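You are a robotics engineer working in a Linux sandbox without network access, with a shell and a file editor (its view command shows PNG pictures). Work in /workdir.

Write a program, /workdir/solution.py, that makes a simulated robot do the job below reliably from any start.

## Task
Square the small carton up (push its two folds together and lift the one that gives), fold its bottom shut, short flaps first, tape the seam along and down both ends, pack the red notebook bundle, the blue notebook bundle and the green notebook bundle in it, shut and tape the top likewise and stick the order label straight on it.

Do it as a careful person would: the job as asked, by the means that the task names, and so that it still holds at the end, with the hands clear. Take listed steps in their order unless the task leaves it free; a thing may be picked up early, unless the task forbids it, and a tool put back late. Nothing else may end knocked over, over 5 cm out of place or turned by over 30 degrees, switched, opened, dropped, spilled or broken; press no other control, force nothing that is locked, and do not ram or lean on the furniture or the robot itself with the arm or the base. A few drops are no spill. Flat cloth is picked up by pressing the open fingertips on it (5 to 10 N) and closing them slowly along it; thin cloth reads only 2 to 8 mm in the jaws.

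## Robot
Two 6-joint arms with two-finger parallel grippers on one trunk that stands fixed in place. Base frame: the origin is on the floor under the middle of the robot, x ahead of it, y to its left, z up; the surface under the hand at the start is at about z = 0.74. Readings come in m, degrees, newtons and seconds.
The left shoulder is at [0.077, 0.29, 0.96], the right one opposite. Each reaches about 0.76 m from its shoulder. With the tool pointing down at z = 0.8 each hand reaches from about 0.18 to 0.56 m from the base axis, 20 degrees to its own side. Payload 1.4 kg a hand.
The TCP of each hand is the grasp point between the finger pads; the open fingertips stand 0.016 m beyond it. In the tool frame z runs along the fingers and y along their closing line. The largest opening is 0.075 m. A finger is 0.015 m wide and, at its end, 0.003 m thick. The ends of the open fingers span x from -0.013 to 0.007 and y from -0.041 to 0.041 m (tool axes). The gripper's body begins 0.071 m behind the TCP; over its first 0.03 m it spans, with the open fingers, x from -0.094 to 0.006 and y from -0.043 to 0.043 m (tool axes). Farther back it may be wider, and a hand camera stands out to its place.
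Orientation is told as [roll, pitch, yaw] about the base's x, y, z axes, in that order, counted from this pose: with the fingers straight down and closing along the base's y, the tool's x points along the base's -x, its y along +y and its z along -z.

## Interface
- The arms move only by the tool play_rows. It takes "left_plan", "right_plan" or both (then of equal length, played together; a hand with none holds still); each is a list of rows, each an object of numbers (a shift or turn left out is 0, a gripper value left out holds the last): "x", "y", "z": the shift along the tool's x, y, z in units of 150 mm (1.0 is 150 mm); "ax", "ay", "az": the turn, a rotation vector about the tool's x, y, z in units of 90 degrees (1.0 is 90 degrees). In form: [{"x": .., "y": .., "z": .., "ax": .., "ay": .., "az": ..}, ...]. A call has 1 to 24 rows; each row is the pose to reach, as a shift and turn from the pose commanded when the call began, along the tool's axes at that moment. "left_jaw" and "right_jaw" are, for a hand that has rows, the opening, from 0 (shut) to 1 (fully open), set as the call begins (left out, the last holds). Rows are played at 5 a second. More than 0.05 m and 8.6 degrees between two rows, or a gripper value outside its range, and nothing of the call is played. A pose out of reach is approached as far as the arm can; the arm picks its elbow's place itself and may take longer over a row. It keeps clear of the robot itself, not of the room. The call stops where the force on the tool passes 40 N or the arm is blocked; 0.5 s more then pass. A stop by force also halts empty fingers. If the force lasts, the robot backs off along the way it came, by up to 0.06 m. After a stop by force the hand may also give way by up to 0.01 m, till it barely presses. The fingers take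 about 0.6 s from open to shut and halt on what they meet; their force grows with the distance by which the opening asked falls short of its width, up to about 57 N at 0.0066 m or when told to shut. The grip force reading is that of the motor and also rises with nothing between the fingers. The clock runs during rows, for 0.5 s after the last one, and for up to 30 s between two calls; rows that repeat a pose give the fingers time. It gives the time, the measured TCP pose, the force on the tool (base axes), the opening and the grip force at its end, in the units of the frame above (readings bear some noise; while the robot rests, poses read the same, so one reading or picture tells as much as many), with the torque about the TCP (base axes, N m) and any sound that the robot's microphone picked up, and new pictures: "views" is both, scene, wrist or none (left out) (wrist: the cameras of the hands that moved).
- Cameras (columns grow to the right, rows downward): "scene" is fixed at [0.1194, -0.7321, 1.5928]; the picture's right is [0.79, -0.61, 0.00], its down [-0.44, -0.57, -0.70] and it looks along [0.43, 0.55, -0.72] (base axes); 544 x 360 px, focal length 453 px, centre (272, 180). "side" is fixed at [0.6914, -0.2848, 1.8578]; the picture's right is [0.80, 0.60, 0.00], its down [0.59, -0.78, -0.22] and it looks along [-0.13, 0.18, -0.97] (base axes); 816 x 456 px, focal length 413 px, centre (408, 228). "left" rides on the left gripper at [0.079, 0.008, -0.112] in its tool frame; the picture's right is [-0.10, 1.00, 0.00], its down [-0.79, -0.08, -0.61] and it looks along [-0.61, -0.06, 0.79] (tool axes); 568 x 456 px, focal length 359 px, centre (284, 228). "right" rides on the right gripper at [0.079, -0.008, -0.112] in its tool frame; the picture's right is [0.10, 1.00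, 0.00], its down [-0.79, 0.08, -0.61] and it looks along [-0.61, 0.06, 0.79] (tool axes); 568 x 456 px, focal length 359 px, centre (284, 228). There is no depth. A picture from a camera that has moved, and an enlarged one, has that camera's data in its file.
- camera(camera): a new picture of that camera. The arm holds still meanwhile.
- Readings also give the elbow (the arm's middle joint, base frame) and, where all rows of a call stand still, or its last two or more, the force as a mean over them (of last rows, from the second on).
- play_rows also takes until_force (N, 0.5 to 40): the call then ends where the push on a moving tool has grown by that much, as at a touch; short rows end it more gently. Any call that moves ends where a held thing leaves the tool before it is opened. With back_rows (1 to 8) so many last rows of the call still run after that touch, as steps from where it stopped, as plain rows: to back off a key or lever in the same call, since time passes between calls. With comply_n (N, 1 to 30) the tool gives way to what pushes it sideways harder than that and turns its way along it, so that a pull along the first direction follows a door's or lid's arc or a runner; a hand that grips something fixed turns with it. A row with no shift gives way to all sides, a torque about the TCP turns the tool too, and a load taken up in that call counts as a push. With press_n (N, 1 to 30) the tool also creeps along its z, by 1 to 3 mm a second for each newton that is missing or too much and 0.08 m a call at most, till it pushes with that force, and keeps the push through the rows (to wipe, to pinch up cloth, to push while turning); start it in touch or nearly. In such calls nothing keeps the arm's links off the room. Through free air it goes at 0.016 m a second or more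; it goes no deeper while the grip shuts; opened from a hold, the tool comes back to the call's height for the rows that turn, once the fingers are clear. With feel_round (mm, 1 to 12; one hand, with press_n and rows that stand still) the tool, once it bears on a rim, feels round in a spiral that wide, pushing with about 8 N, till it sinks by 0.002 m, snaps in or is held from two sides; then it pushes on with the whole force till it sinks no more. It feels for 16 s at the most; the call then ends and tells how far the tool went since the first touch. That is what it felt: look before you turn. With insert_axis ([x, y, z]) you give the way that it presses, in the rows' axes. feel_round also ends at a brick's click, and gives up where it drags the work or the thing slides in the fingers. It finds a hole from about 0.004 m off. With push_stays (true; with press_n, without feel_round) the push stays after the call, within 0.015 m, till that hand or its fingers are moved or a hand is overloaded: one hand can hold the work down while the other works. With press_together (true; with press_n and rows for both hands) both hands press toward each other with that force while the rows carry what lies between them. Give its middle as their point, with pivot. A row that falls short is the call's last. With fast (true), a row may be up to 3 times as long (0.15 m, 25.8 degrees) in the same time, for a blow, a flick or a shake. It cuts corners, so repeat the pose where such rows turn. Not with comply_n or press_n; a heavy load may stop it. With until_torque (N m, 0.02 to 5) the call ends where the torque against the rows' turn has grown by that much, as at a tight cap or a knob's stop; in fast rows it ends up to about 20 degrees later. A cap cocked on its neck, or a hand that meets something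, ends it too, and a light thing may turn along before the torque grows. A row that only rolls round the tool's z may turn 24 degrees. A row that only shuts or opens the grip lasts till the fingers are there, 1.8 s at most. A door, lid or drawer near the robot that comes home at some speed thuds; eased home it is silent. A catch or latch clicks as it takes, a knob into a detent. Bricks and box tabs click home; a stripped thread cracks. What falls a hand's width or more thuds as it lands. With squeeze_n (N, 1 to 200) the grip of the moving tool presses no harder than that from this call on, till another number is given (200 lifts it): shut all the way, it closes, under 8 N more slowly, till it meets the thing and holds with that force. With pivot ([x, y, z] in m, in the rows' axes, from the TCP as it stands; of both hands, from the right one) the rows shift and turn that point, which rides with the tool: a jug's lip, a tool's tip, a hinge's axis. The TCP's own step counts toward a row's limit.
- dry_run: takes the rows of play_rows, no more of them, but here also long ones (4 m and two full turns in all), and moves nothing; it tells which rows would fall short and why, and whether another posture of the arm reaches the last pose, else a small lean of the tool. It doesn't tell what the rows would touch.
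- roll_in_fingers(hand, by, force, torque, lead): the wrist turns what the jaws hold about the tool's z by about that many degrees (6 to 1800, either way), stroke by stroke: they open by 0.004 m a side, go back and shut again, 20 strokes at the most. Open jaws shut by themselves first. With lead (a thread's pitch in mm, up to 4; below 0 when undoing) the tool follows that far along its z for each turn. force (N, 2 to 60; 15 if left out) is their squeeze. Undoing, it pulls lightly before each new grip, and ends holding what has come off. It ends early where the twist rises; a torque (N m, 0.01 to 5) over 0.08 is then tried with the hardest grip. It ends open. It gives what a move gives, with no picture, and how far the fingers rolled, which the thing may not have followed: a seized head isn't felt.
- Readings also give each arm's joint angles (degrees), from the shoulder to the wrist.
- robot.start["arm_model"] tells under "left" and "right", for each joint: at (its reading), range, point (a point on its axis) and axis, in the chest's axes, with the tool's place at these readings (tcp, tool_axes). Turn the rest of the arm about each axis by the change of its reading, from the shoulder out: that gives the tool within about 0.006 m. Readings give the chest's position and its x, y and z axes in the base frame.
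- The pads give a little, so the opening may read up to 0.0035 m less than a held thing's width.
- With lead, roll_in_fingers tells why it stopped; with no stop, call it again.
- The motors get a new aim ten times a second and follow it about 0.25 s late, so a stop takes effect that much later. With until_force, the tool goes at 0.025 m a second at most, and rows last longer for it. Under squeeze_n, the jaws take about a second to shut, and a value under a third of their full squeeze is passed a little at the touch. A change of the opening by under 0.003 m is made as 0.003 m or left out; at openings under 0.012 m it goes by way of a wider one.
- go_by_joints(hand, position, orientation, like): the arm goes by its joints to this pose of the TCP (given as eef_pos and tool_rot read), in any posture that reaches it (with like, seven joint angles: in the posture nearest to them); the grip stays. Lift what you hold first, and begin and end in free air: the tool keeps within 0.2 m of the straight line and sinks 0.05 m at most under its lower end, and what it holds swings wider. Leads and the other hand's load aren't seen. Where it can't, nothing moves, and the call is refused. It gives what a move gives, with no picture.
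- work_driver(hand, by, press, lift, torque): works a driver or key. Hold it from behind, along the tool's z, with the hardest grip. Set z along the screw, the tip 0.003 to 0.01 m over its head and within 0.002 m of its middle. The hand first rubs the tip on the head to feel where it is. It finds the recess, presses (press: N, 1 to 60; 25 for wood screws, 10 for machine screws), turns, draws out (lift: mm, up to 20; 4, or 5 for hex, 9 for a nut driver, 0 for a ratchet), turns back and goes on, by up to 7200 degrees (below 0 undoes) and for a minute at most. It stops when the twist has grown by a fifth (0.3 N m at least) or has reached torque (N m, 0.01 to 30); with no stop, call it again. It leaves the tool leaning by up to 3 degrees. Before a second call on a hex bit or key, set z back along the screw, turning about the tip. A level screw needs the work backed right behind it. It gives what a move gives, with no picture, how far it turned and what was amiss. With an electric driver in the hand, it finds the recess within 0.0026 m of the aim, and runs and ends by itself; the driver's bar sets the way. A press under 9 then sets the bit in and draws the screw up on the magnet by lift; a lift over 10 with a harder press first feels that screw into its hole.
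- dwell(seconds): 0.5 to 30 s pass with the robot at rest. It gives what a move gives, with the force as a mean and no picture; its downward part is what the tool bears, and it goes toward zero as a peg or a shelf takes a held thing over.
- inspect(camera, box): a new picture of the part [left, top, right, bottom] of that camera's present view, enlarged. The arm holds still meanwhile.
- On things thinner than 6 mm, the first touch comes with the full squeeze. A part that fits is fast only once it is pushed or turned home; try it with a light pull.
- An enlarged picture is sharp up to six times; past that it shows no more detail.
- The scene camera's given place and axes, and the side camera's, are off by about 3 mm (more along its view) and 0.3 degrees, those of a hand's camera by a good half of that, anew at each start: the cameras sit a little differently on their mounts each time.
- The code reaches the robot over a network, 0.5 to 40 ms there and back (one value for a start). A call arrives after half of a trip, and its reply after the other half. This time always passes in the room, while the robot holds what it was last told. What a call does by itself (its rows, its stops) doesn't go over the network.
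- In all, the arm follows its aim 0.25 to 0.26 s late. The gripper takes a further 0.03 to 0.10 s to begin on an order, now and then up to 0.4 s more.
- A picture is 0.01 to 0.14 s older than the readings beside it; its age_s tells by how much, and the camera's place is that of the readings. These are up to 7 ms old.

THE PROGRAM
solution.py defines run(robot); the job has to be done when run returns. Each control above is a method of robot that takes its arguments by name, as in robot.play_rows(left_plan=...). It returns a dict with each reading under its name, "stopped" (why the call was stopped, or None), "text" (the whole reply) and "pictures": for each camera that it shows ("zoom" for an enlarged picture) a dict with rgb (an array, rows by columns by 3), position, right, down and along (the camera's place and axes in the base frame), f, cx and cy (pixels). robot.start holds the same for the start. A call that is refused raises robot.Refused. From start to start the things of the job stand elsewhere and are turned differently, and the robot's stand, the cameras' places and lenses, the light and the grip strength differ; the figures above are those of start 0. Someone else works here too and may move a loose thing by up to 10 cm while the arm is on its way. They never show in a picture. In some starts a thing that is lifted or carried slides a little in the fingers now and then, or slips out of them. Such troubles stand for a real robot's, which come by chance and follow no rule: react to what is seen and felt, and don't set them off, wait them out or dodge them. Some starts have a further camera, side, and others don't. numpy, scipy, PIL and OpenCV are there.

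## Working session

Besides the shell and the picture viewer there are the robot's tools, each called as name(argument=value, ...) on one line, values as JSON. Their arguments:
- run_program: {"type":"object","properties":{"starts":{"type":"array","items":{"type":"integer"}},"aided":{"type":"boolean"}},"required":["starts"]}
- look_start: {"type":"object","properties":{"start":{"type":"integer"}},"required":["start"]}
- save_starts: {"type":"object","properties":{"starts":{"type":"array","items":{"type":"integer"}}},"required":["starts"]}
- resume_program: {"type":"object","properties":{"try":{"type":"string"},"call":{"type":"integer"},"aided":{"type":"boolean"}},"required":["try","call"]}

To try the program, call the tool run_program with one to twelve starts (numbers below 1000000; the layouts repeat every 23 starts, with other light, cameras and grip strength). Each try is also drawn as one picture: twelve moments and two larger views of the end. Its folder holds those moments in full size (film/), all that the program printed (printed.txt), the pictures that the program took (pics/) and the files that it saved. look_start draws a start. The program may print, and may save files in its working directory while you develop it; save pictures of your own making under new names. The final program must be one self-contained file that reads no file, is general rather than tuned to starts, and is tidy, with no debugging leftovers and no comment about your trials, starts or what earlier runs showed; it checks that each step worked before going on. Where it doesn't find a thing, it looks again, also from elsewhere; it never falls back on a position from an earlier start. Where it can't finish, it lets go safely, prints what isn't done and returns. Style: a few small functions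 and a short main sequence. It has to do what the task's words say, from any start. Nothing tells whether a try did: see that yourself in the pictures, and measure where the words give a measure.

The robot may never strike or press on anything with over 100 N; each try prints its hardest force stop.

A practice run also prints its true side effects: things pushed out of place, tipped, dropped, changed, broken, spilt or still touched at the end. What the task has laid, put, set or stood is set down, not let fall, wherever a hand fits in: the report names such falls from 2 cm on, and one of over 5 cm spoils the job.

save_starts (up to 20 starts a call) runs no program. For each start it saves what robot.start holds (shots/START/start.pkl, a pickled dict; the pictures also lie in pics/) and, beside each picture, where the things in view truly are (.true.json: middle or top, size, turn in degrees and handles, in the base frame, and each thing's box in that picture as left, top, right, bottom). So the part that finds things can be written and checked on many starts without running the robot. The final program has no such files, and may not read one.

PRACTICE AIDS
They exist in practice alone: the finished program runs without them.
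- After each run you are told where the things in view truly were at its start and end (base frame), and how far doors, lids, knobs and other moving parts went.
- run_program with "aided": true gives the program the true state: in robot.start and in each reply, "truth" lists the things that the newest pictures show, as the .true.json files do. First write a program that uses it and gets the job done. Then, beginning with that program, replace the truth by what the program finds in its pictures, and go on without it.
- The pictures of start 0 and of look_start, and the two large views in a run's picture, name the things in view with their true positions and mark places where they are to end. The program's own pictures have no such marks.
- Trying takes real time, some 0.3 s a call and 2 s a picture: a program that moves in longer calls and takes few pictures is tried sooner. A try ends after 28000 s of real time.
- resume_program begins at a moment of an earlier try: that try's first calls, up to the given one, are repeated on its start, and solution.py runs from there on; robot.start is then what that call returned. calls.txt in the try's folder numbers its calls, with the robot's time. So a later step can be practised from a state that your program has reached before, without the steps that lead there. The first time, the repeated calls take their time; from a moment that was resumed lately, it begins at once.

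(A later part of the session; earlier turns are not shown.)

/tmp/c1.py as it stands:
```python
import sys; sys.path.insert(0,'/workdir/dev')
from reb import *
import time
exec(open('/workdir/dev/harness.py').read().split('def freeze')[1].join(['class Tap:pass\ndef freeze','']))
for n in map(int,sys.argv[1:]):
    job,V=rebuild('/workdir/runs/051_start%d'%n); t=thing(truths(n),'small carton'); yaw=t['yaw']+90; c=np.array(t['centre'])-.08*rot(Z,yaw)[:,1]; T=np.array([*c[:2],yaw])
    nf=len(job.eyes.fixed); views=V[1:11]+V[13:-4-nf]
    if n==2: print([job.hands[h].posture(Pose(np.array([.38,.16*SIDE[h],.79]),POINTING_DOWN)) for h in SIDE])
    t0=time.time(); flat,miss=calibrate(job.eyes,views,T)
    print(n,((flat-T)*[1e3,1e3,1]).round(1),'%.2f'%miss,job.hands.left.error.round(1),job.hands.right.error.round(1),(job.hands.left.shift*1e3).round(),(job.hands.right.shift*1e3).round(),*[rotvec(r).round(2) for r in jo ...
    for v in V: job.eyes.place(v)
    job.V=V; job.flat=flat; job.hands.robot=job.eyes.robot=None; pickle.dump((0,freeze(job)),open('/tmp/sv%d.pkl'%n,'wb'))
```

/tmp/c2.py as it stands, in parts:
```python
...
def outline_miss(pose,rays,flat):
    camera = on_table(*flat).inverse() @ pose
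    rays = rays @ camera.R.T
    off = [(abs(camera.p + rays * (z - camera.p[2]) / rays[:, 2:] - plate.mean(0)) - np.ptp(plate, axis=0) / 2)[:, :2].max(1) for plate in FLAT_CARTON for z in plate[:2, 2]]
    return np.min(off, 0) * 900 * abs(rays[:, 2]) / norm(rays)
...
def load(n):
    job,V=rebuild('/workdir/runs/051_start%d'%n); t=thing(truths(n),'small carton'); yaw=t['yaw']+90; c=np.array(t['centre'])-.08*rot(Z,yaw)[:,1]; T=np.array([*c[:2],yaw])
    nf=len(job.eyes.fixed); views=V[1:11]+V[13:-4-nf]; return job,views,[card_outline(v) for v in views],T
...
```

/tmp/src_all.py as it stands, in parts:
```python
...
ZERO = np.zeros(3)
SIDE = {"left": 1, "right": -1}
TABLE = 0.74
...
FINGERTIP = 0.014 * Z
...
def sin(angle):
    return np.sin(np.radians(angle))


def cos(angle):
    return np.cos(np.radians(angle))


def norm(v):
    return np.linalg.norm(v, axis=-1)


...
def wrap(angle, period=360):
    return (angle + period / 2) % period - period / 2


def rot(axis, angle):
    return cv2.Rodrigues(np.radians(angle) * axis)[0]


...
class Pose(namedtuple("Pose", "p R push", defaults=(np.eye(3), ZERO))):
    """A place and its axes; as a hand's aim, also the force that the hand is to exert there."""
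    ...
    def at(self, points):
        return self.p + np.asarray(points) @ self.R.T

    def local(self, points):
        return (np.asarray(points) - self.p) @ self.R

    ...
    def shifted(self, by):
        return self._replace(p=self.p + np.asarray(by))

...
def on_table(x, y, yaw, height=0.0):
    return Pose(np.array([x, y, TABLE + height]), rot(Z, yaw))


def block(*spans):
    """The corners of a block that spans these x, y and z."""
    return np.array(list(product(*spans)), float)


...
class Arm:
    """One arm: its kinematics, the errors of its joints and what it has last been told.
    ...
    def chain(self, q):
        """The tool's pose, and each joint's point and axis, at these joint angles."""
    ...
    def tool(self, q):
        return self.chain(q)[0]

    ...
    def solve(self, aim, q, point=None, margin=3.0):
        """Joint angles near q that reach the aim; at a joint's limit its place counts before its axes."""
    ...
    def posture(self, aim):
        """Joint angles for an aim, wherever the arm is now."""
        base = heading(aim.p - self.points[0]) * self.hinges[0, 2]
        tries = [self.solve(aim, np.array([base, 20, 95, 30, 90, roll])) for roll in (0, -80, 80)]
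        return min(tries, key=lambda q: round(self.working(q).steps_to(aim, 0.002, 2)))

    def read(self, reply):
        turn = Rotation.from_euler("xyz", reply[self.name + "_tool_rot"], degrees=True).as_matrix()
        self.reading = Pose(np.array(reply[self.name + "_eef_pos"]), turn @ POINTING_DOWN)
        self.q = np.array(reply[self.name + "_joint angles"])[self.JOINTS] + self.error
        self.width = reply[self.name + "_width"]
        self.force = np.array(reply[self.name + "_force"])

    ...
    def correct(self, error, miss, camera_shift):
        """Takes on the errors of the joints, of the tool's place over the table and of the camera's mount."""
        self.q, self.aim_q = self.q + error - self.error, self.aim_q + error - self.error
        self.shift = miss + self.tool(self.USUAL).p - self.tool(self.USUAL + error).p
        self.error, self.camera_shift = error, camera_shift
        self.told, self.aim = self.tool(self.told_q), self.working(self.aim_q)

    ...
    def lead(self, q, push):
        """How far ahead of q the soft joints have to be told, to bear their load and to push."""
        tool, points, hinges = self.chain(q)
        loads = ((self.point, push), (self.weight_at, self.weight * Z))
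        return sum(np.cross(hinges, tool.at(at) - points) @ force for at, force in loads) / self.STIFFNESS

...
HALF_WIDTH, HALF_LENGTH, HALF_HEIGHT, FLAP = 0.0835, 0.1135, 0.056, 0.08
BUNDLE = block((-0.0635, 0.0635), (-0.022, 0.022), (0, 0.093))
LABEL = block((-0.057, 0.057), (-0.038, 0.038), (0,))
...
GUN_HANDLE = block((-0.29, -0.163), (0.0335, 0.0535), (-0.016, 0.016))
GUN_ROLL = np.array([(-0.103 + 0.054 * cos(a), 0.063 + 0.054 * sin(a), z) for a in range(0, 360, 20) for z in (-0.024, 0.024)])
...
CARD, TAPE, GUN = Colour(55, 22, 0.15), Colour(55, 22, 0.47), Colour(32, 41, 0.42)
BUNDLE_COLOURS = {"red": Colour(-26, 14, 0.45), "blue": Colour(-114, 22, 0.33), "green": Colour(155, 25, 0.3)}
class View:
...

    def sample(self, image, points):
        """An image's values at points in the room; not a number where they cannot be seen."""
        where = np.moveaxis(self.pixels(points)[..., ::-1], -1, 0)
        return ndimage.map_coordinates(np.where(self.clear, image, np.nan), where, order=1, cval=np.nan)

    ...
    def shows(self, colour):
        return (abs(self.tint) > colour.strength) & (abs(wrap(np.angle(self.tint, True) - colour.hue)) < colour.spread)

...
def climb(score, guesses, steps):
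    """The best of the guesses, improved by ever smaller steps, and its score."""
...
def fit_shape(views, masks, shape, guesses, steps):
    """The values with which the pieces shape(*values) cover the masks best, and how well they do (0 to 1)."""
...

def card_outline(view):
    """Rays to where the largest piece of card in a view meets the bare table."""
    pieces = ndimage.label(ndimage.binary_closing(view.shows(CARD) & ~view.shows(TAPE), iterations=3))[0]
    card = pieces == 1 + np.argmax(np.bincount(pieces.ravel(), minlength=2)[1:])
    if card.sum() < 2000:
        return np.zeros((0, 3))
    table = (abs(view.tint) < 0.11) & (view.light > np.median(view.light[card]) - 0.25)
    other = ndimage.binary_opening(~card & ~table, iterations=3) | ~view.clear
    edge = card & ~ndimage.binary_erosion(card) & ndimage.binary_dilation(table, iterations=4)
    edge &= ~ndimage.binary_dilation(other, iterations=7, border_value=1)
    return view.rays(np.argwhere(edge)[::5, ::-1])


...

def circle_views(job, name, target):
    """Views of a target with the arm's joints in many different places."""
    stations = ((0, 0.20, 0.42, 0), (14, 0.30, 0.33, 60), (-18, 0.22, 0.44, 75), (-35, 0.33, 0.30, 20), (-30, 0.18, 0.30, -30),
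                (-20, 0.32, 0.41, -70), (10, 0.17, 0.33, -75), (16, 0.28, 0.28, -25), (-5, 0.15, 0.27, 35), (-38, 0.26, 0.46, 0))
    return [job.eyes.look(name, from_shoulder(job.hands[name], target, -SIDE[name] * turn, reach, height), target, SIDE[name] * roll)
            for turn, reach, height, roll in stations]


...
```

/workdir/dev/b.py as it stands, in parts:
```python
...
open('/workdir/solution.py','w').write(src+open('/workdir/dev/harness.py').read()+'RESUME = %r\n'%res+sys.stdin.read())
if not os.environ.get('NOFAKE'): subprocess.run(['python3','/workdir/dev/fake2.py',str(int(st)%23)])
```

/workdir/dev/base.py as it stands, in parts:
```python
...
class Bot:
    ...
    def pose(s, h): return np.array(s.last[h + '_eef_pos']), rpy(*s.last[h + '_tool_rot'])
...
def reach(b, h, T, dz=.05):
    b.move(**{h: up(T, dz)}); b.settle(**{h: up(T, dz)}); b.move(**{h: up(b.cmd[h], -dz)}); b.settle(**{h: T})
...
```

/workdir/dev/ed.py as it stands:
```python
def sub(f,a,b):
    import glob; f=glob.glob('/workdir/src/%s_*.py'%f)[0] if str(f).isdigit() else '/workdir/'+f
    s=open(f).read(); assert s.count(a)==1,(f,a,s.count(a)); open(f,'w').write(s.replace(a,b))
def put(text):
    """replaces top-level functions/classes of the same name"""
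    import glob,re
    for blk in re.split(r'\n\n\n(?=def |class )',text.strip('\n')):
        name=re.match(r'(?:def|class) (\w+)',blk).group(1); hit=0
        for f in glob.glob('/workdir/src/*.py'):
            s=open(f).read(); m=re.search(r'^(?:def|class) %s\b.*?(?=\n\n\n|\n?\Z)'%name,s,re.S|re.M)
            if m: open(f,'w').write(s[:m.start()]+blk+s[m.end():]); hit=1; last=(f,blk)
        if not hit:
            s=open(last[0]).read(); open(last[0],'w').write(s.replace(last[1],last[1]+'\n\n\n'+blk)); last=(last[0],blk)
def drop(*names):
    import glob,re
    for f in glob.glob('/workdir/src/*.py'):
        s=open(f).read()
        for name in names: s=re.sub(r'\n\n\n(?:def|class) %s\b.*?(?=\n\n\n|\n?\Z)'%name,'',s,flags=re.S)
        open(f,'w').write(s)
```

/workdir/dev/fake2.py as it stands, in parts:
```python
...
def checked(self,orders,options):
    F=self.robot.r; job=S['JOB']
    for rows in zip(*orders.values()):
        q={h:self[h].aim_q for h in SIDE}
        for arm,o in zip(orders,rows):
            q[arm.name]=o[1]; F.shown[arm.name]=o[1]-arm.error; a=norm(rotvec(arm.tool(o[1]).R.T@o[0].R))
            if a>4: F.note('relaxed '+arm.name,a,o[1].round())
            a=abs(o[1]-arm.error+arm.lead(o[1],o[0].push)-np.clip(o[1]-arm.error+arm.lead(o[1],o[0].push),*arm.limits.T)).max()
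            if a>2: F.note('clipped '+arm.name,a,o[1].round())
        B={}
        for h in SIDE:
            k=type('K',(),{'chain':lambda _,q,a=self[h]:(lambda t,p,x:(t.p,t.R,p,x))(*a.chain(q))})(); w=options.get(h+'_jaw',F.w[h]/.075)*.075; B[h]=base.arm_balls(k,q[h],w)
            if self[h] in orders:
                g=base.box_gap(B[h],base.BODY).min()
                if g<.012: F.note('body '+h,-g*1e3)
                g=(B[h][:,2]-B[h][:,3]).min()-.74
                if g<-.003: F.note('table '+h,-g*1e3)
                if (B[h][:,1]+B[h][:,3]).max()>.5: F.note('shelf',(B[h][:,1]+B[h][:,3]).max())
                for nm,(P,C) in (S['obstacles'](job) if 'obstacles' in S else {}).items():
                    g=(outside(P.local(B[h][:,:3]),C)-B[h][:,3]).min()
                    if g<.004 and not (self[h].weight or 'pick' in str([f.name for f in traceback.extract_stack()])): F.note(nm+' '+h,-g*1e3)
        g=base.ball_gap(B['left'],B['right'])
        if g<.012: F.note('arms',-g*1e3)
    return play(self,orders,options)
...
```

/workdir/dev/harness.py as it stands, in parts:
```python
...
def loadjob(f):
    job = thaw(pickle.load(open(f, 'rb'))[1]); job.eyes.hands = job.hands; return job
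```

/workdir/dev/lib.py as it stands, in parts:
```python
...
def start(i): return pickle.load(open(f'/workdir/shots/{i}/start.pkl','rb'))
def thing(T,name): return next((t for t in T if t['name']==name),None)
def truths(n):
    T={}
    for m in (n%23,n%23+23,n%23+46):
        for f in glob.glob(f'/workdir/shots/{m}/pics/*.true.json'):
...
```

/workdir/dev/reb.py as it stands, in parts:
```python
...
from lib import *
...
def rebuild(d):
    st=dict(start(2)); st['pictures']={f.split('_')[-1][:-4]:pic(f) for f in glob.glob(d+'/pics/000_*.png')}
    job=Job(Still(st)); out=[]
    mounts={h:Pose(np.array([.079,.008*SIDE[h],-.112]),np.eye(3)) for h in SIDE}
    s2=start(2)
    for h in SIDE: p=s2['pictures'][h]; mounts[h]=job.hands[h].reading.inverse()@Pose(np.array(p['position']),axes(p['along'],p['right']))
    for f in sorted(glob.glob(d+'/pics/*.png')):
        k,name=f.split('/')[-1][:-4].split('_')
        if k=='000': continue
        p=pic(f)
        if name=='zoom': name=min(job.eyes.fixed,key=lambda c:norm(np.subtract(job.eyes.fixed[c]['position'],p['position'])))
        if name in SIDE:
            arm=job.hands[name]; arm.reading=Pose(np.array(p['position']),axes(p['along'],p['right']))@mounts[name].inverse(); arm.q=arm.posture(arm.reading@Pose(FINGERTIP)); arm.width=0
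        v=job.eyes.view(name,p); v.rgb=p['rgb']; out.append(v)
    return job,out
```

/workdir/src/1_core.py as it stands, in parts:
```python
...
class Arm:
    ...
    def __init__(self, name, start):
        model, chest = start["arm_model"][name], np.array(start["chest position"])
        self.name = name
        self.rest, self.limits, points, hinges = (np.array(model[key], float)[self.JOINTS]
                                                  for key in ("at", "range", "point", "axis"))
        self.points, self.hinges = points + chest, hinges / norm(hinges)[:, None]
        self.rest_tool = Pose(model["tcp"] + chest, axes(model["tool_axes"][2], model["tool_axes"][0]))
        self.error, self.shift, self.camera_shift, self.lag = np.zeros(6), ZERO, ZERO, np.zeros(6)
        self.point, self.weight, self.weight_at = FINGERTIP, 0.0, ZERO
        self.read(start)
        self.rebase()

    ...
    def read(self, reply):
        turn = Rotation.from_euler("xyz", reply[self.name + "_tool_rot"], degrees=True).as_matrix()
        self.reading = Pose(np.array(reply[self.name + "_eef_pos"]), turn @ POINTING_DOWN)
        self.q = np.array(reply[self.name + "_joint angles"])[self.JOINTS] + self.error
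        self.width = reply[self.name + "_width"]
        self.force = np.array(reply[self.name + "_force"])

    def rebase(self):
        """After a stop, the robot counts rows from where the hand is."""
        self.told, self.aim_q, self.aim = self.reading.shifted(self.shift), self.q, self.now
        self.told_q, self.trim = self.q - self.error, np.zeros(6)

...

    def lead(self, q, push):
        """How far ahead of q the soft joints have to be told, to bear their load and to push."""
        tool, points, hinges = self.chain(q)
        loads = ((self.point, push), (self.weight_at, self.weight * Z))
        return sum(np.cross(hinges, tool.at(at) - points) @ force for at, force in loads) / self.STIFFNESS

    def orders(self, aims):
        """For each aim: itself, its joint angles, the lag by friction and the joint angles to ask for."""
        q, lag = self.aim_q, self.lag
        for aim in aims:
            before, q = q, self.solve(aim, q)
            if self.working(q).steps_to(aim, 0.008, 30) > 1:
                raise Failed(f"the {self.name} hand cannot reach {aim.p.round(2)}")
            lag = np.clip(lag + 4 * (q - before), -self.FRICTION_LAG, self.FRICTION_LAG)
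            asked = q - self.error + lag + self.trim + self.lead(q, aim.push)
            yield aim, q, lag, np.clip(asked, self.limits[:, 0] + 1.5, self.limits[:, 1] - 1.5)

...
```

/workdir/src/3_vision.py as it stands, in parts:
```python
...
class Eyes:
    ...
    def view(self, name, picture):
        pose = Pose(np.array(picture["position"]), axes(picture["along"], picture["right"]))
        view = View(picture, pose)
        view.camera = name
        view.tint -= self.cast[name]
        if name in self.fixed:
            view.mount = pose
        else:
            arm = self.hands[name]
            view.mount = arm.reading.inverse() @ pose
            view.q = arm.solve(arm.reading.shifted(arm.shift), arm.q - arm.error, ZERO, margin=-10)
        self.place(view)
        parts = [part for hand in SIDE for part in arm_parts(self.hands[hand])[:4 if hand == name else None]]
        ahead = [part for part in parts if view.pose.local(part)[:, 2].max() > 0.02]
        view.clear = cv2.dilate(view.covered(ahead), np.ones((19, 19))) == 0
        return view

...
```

View /tmp/m.png

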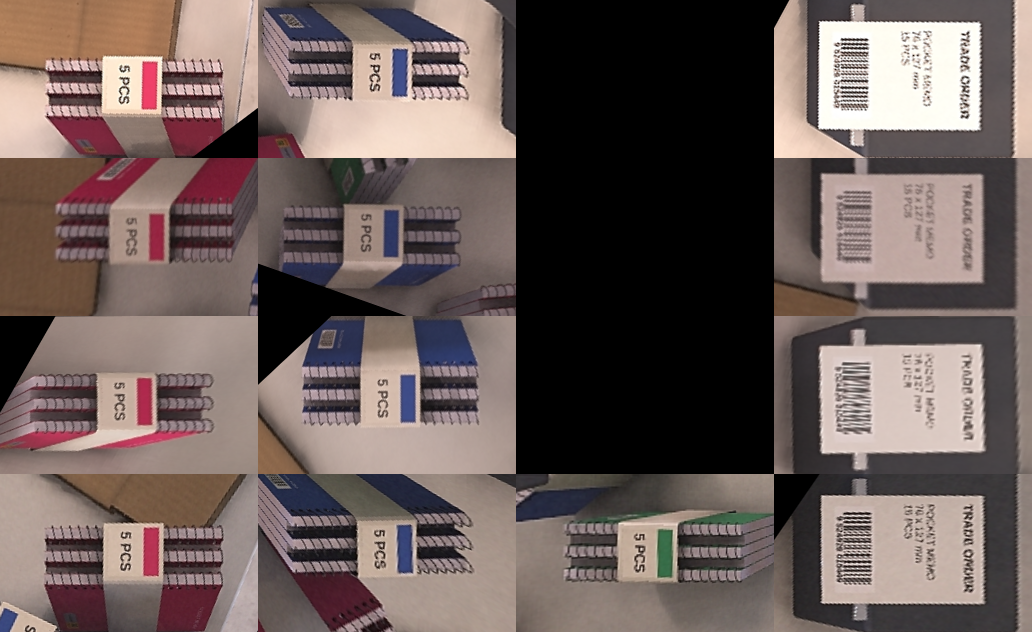

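```bash
cd /workdir && python3 - <<'E'
import sys; sys.path.insert(0,'dev')
from ed import *
sub(3,'''    def sample(self, image, points):''','''    def ground(self, pixels, height):
        """Where the rays of pixels come to that height over the table."""
        rays = self.rays(pixels) @ self.pose.R.T
        return self.pose.p + rays * (TABLE + height - self.pose.p[2]) / np.minimum(rays[:, 2:], -0.01)

    def sample(self, image, points):''')
sub(3,'''def card_outline(view):''','''def across_rim(corners, widths):
    """Pairs of points inside and outside the rim of a level rectangle."""
    middle, half = corners.mean(0), np.ptp(corners, axis=0) / 2
    return np.array([[middle + half * (out + t * np.cross(Z, out)) + side * width * out for side in (-1, 1)]
                     for out in (X, Y, -X, -Y) for t in np.linspace(-0.8, 0.8, 6) for width in widths])


def contrast(view, image, pairs, places, height):
    """At each place (x, y, yaw), how well the first of each pair of points outshines the second (-1 to 1)."""
    flat = np.multiply.outer(np.exp(1j * np.radians(places[:, 2])), pairs @ [1, 1j, 0]) + (places @ [1, 1j, 0])[:, None, None]
    values = view.sample(image, np.stack([flat.real, flat.imag, np.full(flat.shape, TABLE + height)], -1))
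    return np.nan_to_num(np.tanh(3 * (values[..., 0] - values[..., 1]))).mean(1)


def blobs(view, mask, height):
    """The middles of a mask's patches, if they lie at that height and within reach."""
    stats, middles = cv2.connectedComponentsWithStats(np.uint8(ndimage.binary_erosion(mask & view.clear)))[2:]
    places = view.ground(middles[1:][stats[1:, 4] > 12], height)
    return places[(norm(places[:, :2]) < 1.05) & (places[:, 0] > 0.2), :2]


def card_outline(view):''')
sub(4,'''def circle_views(''','''def fit_bundle(view, colour):
    """A bundle, by the coloured patch on its band and the gaps between its notebooks; and how sure that is."""
    hue = BUNDLE_COLOURS[colour]
    strength = (view.tint * np.exp(-1j * np.radians(hue.hue))).real
    patch = across_rim(block((0.0062, 0.0168), (-0.0165, 0.0165), (0,)), (0.001, 0.0025))
    gaps = np.array([[(x, y + beside, 0), (x, y, 0)] for x in np.outer((-1, 1), np.arange(0.026, 0.06, 0.003)).ravel()
                     for y in (-0.009, 0.009) for beside in (-0.009, 0.009)])
    band = np.array([[(end * (0.021 - by), y, 0), (end * (0.021 + by), y, 0)]
                     for end in (-1, 1) for y in (-0.009, 0.009) for by in (0.0015, 0.004)])
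    guesses = [(x - 0.0115 * cos(yaw), y - 0.0115 * sin(yaw), yaw)
               for x, y in blobs(view, view.shows(hue), BUNDLE_HEIGHT) for yaw in range(0, 360, 6)]

    def score(places):
        return sum(share * contrast(view, image, pairs, places, BUNDLE_HEIGHT)
                   for share, image, pairs in ((0.5, strength, patch), (0.3, view.light, gaps), (0.2, view.light, band)))

    return climb(score, guesses or [ZERO], (0.002, 0.002, 2))


def fit_label(view):
    """The label, as a light oblong on its dark feeder; and how sure that is."""
    rim = across_rim(LABEL, (0.001, 0.003, 0.007))
    rim = rim[rim[:, 0, 0] > -0.02]
    guesses = block(np.arange(0.35, 0.9, 0.008), np.arange(-0.3, 0.45, 0.008), range(-60, 61, 8))
    guesses = guesses[np.argsort(contrast(view, view.light, rim[2::3], guesses, LABEL_HEIGHT))[-300:]]
    return climb(lambda places: contrast(view, view.light, rim, places, LABEL_HEIGHT), guesses, (0.003, 0.003, 3))


def fit_gun(views):
    masks = [view.shows(GUN) for view in views]
    guesses = [(*(place - rot(Z, yaw)[:2] @ [-0.13, 0.058, 0]), yaw) for view, mask in zip(views, masks)
               for place in blobs(view, ndimage.binary_erosion(mask, iterations=4), GUN_HEIGHT) for yaw in range(-90, 91, 20)]
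    return fit_shape(views, masks, lambda *place: [on_table(*place, GUN_HEIGHT).at(part) for part in (GUN_HANDLE, GUN_ROLL)],
                     guesses or [ZERO], (0.01, 0.01, 4))


def table_edge(views, normal, places, stretch):
    """The table's edge, as the longest straight change of colour square to that direction."""
    line = TABLE * Z + places[:, None, None] * normal + stretch[:, None] * (X + Y - normal)
    changes = []
    for view in views:
        images = (np.where(ndimage.binary_dilation(view.shows(CARD)), np.nan, view.light), view.light, view.tint.real, view.tint.imag)
        inner, outer = (np.array([view.sample(image, line + side * 0.004 * (X - Y)) for image in images]) for side in (1, -1))
        changes.append(np.tanh(8 * abs(inner - outer)[1:].sum(0)) + 0 * inner[0])
    changes = np.hstack(changes)
    score = np.nansum(changes, 1) / (np.isfinite(changes).sum(1) + 30)
    return places[np.argmax(score)], score.max()


def circle_views(''')
sub(2,"BUNDLE = block((-0.0635, 0.0635), (-0.022, 0.022), (0, 0.093))","BUNDLE_HEIGHT, LABEL_HEIGHT, GUN_HEIGHT = 0.093, 0.075, 0.029\nBUNDLE = block((-0.0635, 0.0635), (-0.022, 0.022), (0, BUNDLE_HEIGHT))")
E
cat > /tmp/f1.py <<'E'
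import sys,time; sys.path.insert(0,'/workdir/dev')
from lib import *
def err(p,c,yaw,per): return '(%d %d %.1f)'%(*((p[:2]-c[:2])*1e3).round(),wrap(p[2]-yaw,per))
for n in map(int,sys.argv[1:]):
    j=loadjob('/tmp/sv%d.pkl'%n); T=truths(n); V=[j.V[0]]+j.V[-6:-2]; B=[t for t in T if t['name']=='notebook bundle']; t0=time.time()
    for c in BUNDLE_COLOURS:
        R=[fit_bundle(v,c) for v in V]; p=max(R,key=lambda r:r[1])[0]; t=min(B,key=lambda t:norm(p[:2]-t['centre'][:2]))
        print(n,c,*['%.2f%s'%(s,err(p,t['centre'],t['yaw']+90,360) if s>.1 else '') for p,s in R])
    t=thing(T,'order label'); print(n,'label',*['%.2f%s'%(s,err(p,t['centre'],t['yaw']+90,360)) for p,s in map(fit_label,V)])
    t=thing(T,'red tape gun'); R=[fit_gun(v) for v in ([j.V[11]],[j.V[12]],j.V[11:13])]
    print(n,'gun',*['%.2f%s'%(s,err(np.r_[on_table(*p).at([-.23,.0435,0])[:2],p[2]],t['handles'][0],t['yaw'],360) if t else p) for p,s in R],'edges',*np.round([table_edge(j.V,X,np.arange(.19,.45,.002),np.arange(-.6,.3,.01)),table_edge(j.V,Y,np.arange(.24,.6,.002),np.arange(.3,.8,.01))],3),'%.0fs'%(time.time()-t0))
E
python3 /tmp/f1.py 2 5 9 > /tmp/a.txt & python3 /tmp/f1.py 14 18 21 22; wait; cat /tmp/a.txt
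```

```text
14 red 0.86(-3 11 0.2) 0.94(-2 6 0.6) 0.00 0.13(51 59 -126.2) 0.90(-8 9 0.2)
14 blue 0.86(-2 9 -0.8) 0.76(-2 5 0.2) 0.00 0.17(41 40 -115.1) 0.82(-7 6 -1.3)
14 green 0.91(-3 7 -0.2) 0.03 0.00 0.00 0.87(-8 3 -0.4)
14 label 0.55(-284 6 83.3) 0.92(-4 4 0.3) 0.93(-3 8 0.8) 0.93(-2 6 0.4) 0.57(-329 -84 65.5)
14 gun 0.72[ 0.859 -0.575 23.   ] 0.84[ 0.865 -0.601 16.875] 0.78[ 0.864 -0.589 19.75 ] edges [0.386 0.716] [0.392 0.66 ] 2s
18 red 0.00 0.16(-78 -28 -69.8) 0.93(0 -5 2.0) 0.89(1 -3 1.4) 0.00
18 blue 0.84(-2 3 0.6) 0.86(-2 -1 0.0) 0.91(3 -1 0.6) 0.92(4 1 0.2) 0.83(0 1 0.0)
18 green 0.72(-1 -1 -0.9) 0.25(1 -14 4.1) 0.00 0.72(4 -3 0.4) 0.89(2 -3 0.2)
18 label 0.46(-251 5 -29.1) 0.96(-5 -4 0.3) 0.97(-1 -2 0.7) 0.49(-235 -97 51.1) 0.43(13 -372 69.0)
18 gun 0.81[ 0.664 -0.458 10.   ] 0.79[ 0.663 -0.456 10.   ] 0.80[ 0.663 -0.456 10.25 ] edges [0.232 0.866] [0.338 0.727] 2s
21 red 0.74(2 8 1.6) 0.96(3 3 -0.9) 0.00 0.00 0.84(1 9 0.4)
21 blue 0.77(4 5 -1.2) 0.00 0.00 0.00 0.93(3 5 -0.9)
21 green 0.36(-9 8 -10.3) 0.81(1 -1 -1.0) 0.00 0.59(6 3 -0.4) 0.30(-23 41 102.5)
21 label 0.55(-7 5 -0.2) 0.96(-4 -2 -0.5) 0.98(3 2 -0.5) 0.97(1 3 -1.4) 0.92(-6 5 -0.7)
21 gun 0.89[  0.491  -0.628 -57.   ] 0.75[ 0.58  -0.596 -9.   ] 0.83[ 0.584 -0.587 -7.   ] edges [0.232 0.775] [0.486 0.573] 2s
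22 red 0.81(1 0 -9.9) 0.99(-1 -1 0.0) 0.20(8 -14 -15.6) 0.52(1 2 3.4) 0.80(0 -2 -10.4)
22 blue 0.35(1 0 -7.9) 0.13(4 -23 46.7) 0.00 0.81(3 3 0.4) 0.23(-66 41 20.1)
22 green 0.88(-1 3 -0.4) 0.00 0.00 0.00 0.90(-2 2 -0.1)
22 label 0.48(-4 4 2.5) 0.52(147 -198 -33.3) 0.98(0 2 0.1) 0.70(0 4 1.2) 0.96(-5 3 0.3)
22 gun 0.83[ 0.714 -0.664 22.   ] 0.84[ 0.713 -0.666 20.75 ] 0.84[ 0.713 -0.668 21.   ] edges [0.288 0.881] [0.286 0.669] 2s
2 red 0.73(-4 7 1.5) 0.99(-3 4 -0.4) 0.00 0.00 0.94(-5 6 -0.2)
2 blue 0.89(-3 5 -0.6) 0.88(-2 2 -1.2) 0.00 0.25(36 22 91.8) 0.85(-4 3 -0.9)
2 green 0.78(-5 2 -0.6) 0.21(-25 -53 79.1) 0.00 0.90(-2 3 -1.2) 0.84(-8 -1 -1.6)
2 label 0.48(-142 -25 14.6) 0.97(-8 0 0.1) 0.98(-3 2 -0.3) 0.97(-4 4 -0.6) 0.47(-158 -31 -2.0)
2 gun 0.79[  0.566  -0.666 -30.25 ] 0.84[ 0.613 -0.603 10.5  ] 0.82[ 0.615 -0.603 10.5  ] edges [0.228 0.799] [0.386 0.752] 3s
5 red 0.95(2 13 -0.2) 0.32(-29 -30 -92.8) 0.00 0.00 0.95(-1 12 -0.8)
5 blue 0.91(2 9 0.0) 0.00 0.00 0.00 0.88(-1 7 -0.4)
5 green 0.38(-6 18 10.6) 0.43(-1 4 -1.0) 0.00 0.13(29 58 -82.7) 0.80(-4 8 -1.2)
5 label 0.71(-3 11 -1.3) 0.97(-2 5 0.1) 0.91(3 7 0.2) 0.98(1 10 0.0) 0.67(-4 10 -6.0)
5 gun 0.78[  0.558  -0.768 -49.25 ] 0.71[ 0.622 -0.739 -9.75 ] 0.83[ 0.631 -0.726 -6.75 ] edges [0.234 0.859] [0.342 0.701] 2s
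9 red 0.91(2 10 0.4) 0.92(1 5 0.5) 0.31(39 6 -88.0) 0.25(44 43 86.3) 0.88(0 9 0.2)
9 blue 0.85(3 9 -0.1) 0.00 0.00 0.00 0.80(1 8 -0.5)
9 green 0.72(-1 7 1.4) 0.00 0.00 0.87(2 5 -0.1) 0.76(-4 6 -0.1)
9 label 0.58(-256 88 -7.2) 0.94(1 3 0.5) 0.94(3 5 0.8) 0.92(3 6 0.7) 0.60(-226 -31 16.6)
9 gun 0.74[  0.59   -0.727 -31.   ] 0.79[ 0.626 -0.695 -6.   ] 0.82[ 0.627 -0.696 -6.   ] edges [0.234 0.895] [0.292 0.675] 2s
```

```bash
cd /workdir && cat > /tmp/c6.py <<'E'
import sys; sys.path.insert(0,'/tmp')
from c2 import *
def data(n):
    f='/tmp/d%d.pkl'%n; j=loadjob('/tmp/sv%d.pkl'%n)
    if not os.path.exists(f):
        T=truths(n); V=[j.V[0]]+j.V[-6:-2]; B=[t for t in T if t['name'] in('notebook bundle','order label')]; pts=[]
        for v in V:
            for (p,s),h in [(fit_bundle(v,c),.093) for c in BUNDLE_COLOURS]+[(fit_label(v),.075)]:
                if s>.82: t=min(B,key=lambda t:norm(p[:2]-t['centre'][:2])); pts.append((v.camera,v.q,tuple(v.mount),v.pose.local(on_table(*p,h).p),np.r_[t['centre'][:2],.74+h]))
        O=[(v.camera,getattr(v,'q',0),tuple(v.mount),card_outline(v)) for v in j.V[1:11]+j.V[13:-6]]
        t=thing(T,'small carton'); yaw=t['yaw']+90; c=np.array(t['centre'])-.08*rot(Z,yaw)[:,1]
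        pickle.dump((pts,O,np.array([*c[:2],yaw])),open(f,'wb'))
    return pickle.load(open(f,'rb'))
A={h:Arm(h,start(2)) for h in SIDE}
def torque(arm,q):
    t,p,h=arm.chain(q); tq=np.cross(h,t.at([-.03,0,-.1])-p)@(-7*Z); tq[1]+=np.cross(h[1],p[2]-p[1])@(-10*Z); tq[1:3]+=np.cross(h[1:3],p[3]-p[1:3])@(-10*Z); return tq
def fit(n,usetruth,shared,sspread,mrot=1e-5,cam=.0015):
    pts,O,T=data(n); per=np.r_[1.2,.7,.7,2.2,2.2,2.5,[.004]*3,[cam]*3,[mrot]*3]; spread=np.r_[np.array([.1,.1,30])*(.01 if usetruth else 1),per,per,[.3]*6,sspread]
    TQ={id(o):torque(A[o[0]],o[1])-torque(A[o[0]],Arm.USUAL) for o in pts+O if o[0] in SIDE}
    def misses(x):
        v=x*spread; S=shared+v[39:]; a=dict(zip(SIDE,v[3:33].reshape(2,-1)))
        for h in SIDE: A[h].correct(a[h][:6],a[h][6:9],ZERO)
        def pose(o):
            if o[0] in SIDE: return A[o[0]].tool(o[1]+a[o[0]][:6]+TQ[id(o)]*np.r_[0,S[:5]])@Pose(*o[2]).shifted(a[o[0]][9:12])@Pose(ZERO,rot(a[o[0]][12:],1))
            return Pose(o[2][0],rot(v[33:][3*(o[0]=='side'):][:3],1)@o[2][1])
        E=[]
        for o in pts: P=pose(o); r=P.R@o[3]; E.append((P.p+r*(o[4][2]-P.p[2])/r[2]-o[4])[:2]*1e3)
        return np.concatenate([outline_miss(pose(o),o[3],T+v[:3])+S[5] for o in O]),np.array(E)
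    x=np.zeros(len(spread))
    for s in (8,1.5):
        def res(x): m,E=misses(x); return np.r_[.2*m/(1+(m/s)**2)**.4,x,usetruth*E.ravel()]
        R=least_squares(res,x,max_nfev=10); x=R.x
    m,E=misses(x); v=x*spread
    return R.cost,np.median(abs(m)),E,v
if __name__=='__main__':
  for n in map(int,sys.argv[1:]):
    c,m,E,v=fit(n,1,np.zeros(6),[.2,.2,1.5,1.5,1.5,1],.2); print(n,'%.1f %.2f'%(c,m),E.std(0).round(1),'flex,grow',v[39:].round(2),'miss',(v[9:12]*1e3).round(),(v[24:27]*1e3).round(),'cam',(v[12:15]*1e3).round(),(v[27:30]*1e3).round(),v[3:9].round(1))
E
python3 /tmp/c6.py 2 5 9 > /tmp/a.txt & python3 /tmp/c6.py 14 18 21 22; wait; cat /tmp/a.txt
```

```text
14 71.9 0.75 [1.3 1.3] flex,grow [0.08 0.28 0.24 0.43 0.2  0.19] miss [ 2. -1.  3.] [ 3. -2.  1.] cam [ 1. -1. -1.] [ 1. -1. -0.] [ 0.5  0.4  0.6 -1.5  0.4  1.7]
18 64.3 0.71 [0.7 0.9] flex,grow [ 0.04  0.04  0.86  1.21 -0.24 -0.71] miss [0. 6. 1.] [ 2. -0.  3.] cam [ 1.  1. -2.] [ 2. -1.  0.] [-0.8  0.3  0.4  3.3 -1.6  2.5]
21 56.8 0.80 [0.8 1. ] flex,grow [ 0.11  0.19  1.03  1.42 -0.42 -0.5 ] miss [1. 3. 3.] [ 3. -4.  1.] cam [ 3.  0. -3.] [ 2. -1.  1.] [-0.4 -0.3  0.5  1.  -1.9  1.8]
22 52.8 0.78 [0.6 0.8] flex,grow [0.05 0.03 0.92 1.66 0.28 0.38] miss [ 3. -1.  3.] [ 2.  3. -1.] cam [-0. -0. -0.] [-0. -0. -1.] [ 0.3 -0.3  0.6  0.1  0.7 -1.4]
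2 65.4 0.84 [1.  0.7] flex,grow [ 0.08  0.19  0.61  0.75  0.   -0.62] miss [ 0. -1.  2.] [ 4.  1. -1.] cam [ 2. -1. -1.] [ 0. -1.  0.] [-0.4 -0.2  0.7 -0.8 -1.9  1.6]
5 61.1 0.74 [0.9 0.7] flex,grow [ 0.06  0.16  0.89  1.28  0.27 -0.13] miss [-1. -2.  5.] [ 3. -8.  0.] cam [ 2. -1. -1.] [-0.  0. -1.] [-0.8  0.1  0.4 -3.3 -2.8  2.7]
9 57.3 0.72 [0.9 0.4] flex,grow [0.05 0.03 0.64 1.34 0.48 0.23] miss [-0. -1.  3.] [ 3. -6. -3.] cam [ 0. -0. -0.] [ 0. -1. -1.] [-0.4  0.4  0.4 -2.4 -1.4 -1. ]
```

```bash
cd /workdir && cat > /tmp/c7.py <<'E'
import sys; sys.path.insert(0,'/tmp')
from c6 import *
for n in map(int,sys.argv[1:]):
    out=[]
    for S,mr in (([0]*6,1e-5),([.07,.13,.75,1.15,0,-.2],1e-5),([.07,.13,.75,1.15,0,-.2],.18),([.1,.15,1,1.2,0,0],.18)):
        c,m,E,v=fit(n,0,np.array(S),[1e-5]*6,mr); out+=['| %.1f %.2f'%(c,m),(v[:2]*1e3).round(),E.mean(0).round(),E.std(0).round(1)]
    print(n,*out)
E
python3 /tmp/c7.py 2 5 9 > /tmp/a.txt & python3 /tmp/c7.py 14 18 21 22; wait; cat /tmp/a.txt
```

```text
14 | 43.6 0.68 [-2. -0.] [-4.  7.] [2.2 2.3] | 46.0 0.72 [-3. -0.] [-5.  5.] [2.1 1.8] | 45.2 0.71 [-3. -0.] [-5.  5.] [2.1 1.8] | 45.1 0.71 [-4.  0.] [-6.  5.] [2.  1.9]
18 | 52.2 0.69 [-1. -5.] [ 0. -1.] [2.5 2.4] | 52.9 0.69 [-1. -4.] [-1. -2.] [1.6 1.5] | 52.1 0.68 [-1. -4.] [-0. -2.] [1.7 1.5] | 52.7 0.69 [-1. -4.] [-0. -2.] [1.7 1.5]
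21 | 42.3 0.70 [-3. -2.] [0. 4.] [3.4 3.2] | 44.0 0.71 [-4. -2.] [-1.  2.] [1.9 2.4] | 42.9 0.72 [-4. -1.] [-1.  2.] [1.9 2.4] | 42.5 0.70 [-4. -1.] [-1.  1.] [1.9 2.3]
22 | 56.2 1.03 [ 1. -4.] [-2.  2.] [1.7 1.6] | 50.3 0.84 [ 1. -3.] [-2.  2.] [0.4 1.4] | 49.4 0.82 [ 1. -3.] [-2.  2.] [0.4 1.3] | 49.9 0.84 [ 0. -2.] [-3.  2.] [0.7 1.3]
2 | 52.5 0.81 [-4. -3.] [-4.  3.] [2.1 2. ] | 53.8 0.82 [-5. -1.] [-5.  2.] [1.5 1.3] | 52.6 0.80 [-5. -1.] [-5.  2.] [1.6 1.2] | 53.0 0.87 [-5. -1.] [-5.  2.] [1.6 1.3]
5 | 54.5 0.78 [-1.  2.] [0. 9.] [1.7 2.5] | 52.2 0.75 [-2.  3.] [-2.  7.] [1.2 1.5] | 51.2 0.73 [-2.  3.] [-1.  7.] [1.3 1.5] | 51.2 0.74 [-3.  3.] [-2.  7.] [1.4 1.5]
9 | 53.1 0.78 [0. 0.] [2. 6.] [1.2 2.2] | 49.7 0.75 [-0.  2.] [-0.  5.] [1.1 0.8] | 49.2 0.72 [-0.  2.] [-0.  5.] [1.1 0.7] | 49.6 0.76 [-1.  2.] [-1.  5.] [1.3 0.6]
```

```bash
cd /workdir && python3 - <<'E'
import sys; sys.path.insert(0,'dev')
from ed import *
sub(1,"""        self.q = np.array(reply[self.name + "_joint angles"])[self.JOINTS] + self.error
""","""        self.motors = np.array(reply[self.name + "_joint angles"])[self.JOINTS]
        self.q = self.motors + self.error + self.flex(self.motors, self.aim.push)
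""")
sub(1,"""        self.point, self.weight, self.weight_at = FINGERTIP, 0.0, ZERO
""","""        self.point, self.weight, self.weight_at, self.aim = FINGERTIP, 0.0, ZERO, self.rest_tool
""")
sub(1,"self.told_q, self.trim = self.q - self.error, np.zeros(6)","self.told_q, self.trim = self.motors, np.zeros(6)")
sub(1,'''    def lead(self, q, push):''','''    def lead(self, q, push, own_weight=0.0):''')
sub(1,"loads = ((self.point, push), (self.weight_at, self.weight * Z))","loads = ((self.point, push), (self.weight_at, self.weight * Z), ((-0.03, 0, -0.1), own_weight * Z))")
sub(1,'''    def orders(self, aims):''','''    def flex(self, q, push):
        """How far the gears give beyond what the motors read."""
        return -0.16 * self.lead(q, push, own_weight=7.0)

    def orders(self, aims):''')
sub(1,"asked = q - self.error + lag + self.trim + self.lead(q, aim.push)","asked = q - self.error - self.flex(q, aim.push) + lag + self.trim + self.lead(q, aim.push)")
sub(3,"view.q = arm.solve(arm.reading.shifted(arm.shift), arm.q - arm.error, ZERO, margin=-10)","view.q = arm.q - arm.error")
s=open('dev/reb.py').read().replace("arm.q=arm.posture(arm.reading@Pose(FINGERTIP));","arm.q=arm.posture(arm.reading@Pose(FINGERTIP)).round(1); arm.q=arm.q+arm.flex(arm.q,ZERO);"); open('dev/reb.py','w').write(s)
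s=open('dev/fake2.py').read().replace("F.shown[arm.name]=o[1]-arm.error;","F.shown[arm.name]=o[1]-arm.error-arm.flex(o[1],o[0].push);"); open('dev/fake2.py','w').write(s)
E
sed -i '/^exec(open/d' /tmp/c1.py; python3 /tmp/c1.py 2 5 9 > /tmp/a.txt & python3 /tmp/c1.py 14 18 21 22 | cut -c1-100; wait; cut -c1-100 /tmp/a.txt;  python3 /tmp/f1.py 5 14
```

```text
14 [-4.  -0.3  0.1] 0.79 [-0.1 -0.7 -0.1 -1.2 -0.   1.2] [0.4 0.  0.5 0.7 1.2 3.6] [-6.  5. -2.] [ 7
18 [-2.  -4.2  0.6] 0.78 [-0.9  0.1 -0.2  3.5 -1.7  2.5] [ 0.6  0.3 -0.5 -0.8  1.7  1.2] [14.  0. -2
21 [-4.9 -1.4  0.1] 0.71 [ 0.2  0.   0.   0.6 -1.9  1.8] [ 1.1 -0.1 -0.4  1.9  0.4 -1.3] [ 5. 10.  3
22 [-0.3 -3.1  0.2] 0.85 [-0.1 -0.2 -0.  -0.2  0.5 -1.5] [-0.   0.6 -0.6 -3.  -0.4 -1.7] [-2. -2.  4
[array([21.037, 35.651, 99.155, 45.194, 90.003, 21.029]), array([21.04 , 35.662, 99.135, 45.202, 89.
2 [-6.1 -1.7 -0.2] 0.85 [-0.6 -0.3 -0.3 -0.  -2.3  1.1] [ 0.2  0.8 -0.3 -1.2  2.4  2.4] [-2.  4.  0.
5 [-3.5  2.5 -0. ] 0.80 [-0.7 -0.4 -0.2 -3.  -3.   2.5] [-0.5  0.5 -0.4  3.6 -2.4 -4.8] [-13.  14.  
9 [-1.   1.2  0.9] 0.78 [-0.3 -0.  -0.2 -2.4 -1.5 -0.7] [ 1.1  0.5 -0.2  2.7  1.7 -4.4] [-9.  8.  4.
5 red 0.95(1 10 -0.2) 0.32(-30 -34 -91.4) 0.00 0.00 0.95(-2 9 -0.4)
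5 blue 0.92(1 7 -0.1) 0.00 0.00 0.00 0.89(-2 5 -0.2)
5 green 0.39(-5 16 11.0) 0.43(-1 3 1.5) 0.00 0.13(25 57 -83.3) 0.80(-4 6 -1.0)
5 label 0.69(0 6 1.2) 0.96(2 3 0.0) 0.90(2 5 0.4) 0.97(-2 8 0.2) 0.68(-2 6 -0.8)
5 gun 0.78[  0.553  -0.762 -49.25 ] 0.70[  0.622  -0.739 -10.   ] 0.84[ 0.628 -0.718 -5.5  ] edges [0.232 0.876] [0.342 0.686] 2s
14 red 0.87(-3 9 0.2) 0.94(-3 4 0.6) 0.00 0.13(50 57 -126.3) 0.91(-6 6 -0.1)
14 blue 0.87(-2 7 -0.8) 0.76(-3 4 -0.5) 0.00 0.17(40 39 -115.3) 0.83(-5 4 -1.5)
14 green 0.92(-4 6 -0.4) 0.03 0.00 0.00 0.87(-6 3 -0.4)
14 label 0.53(-331 -72 66.0) 0.92(0 2 0.3) 0.93(-4 7 0.9) 0.92(-1 4 0.5) 0.55(-342 -74 29.4)
14 gun 0.79[ 0.856 -0.587 19.375] 0.86[ 0.863 -0.605 15.375] 0.76[ 0.861 -0.585 20.   ] edges [0.38  0.723] [0.392 0.67 ] 2s
```

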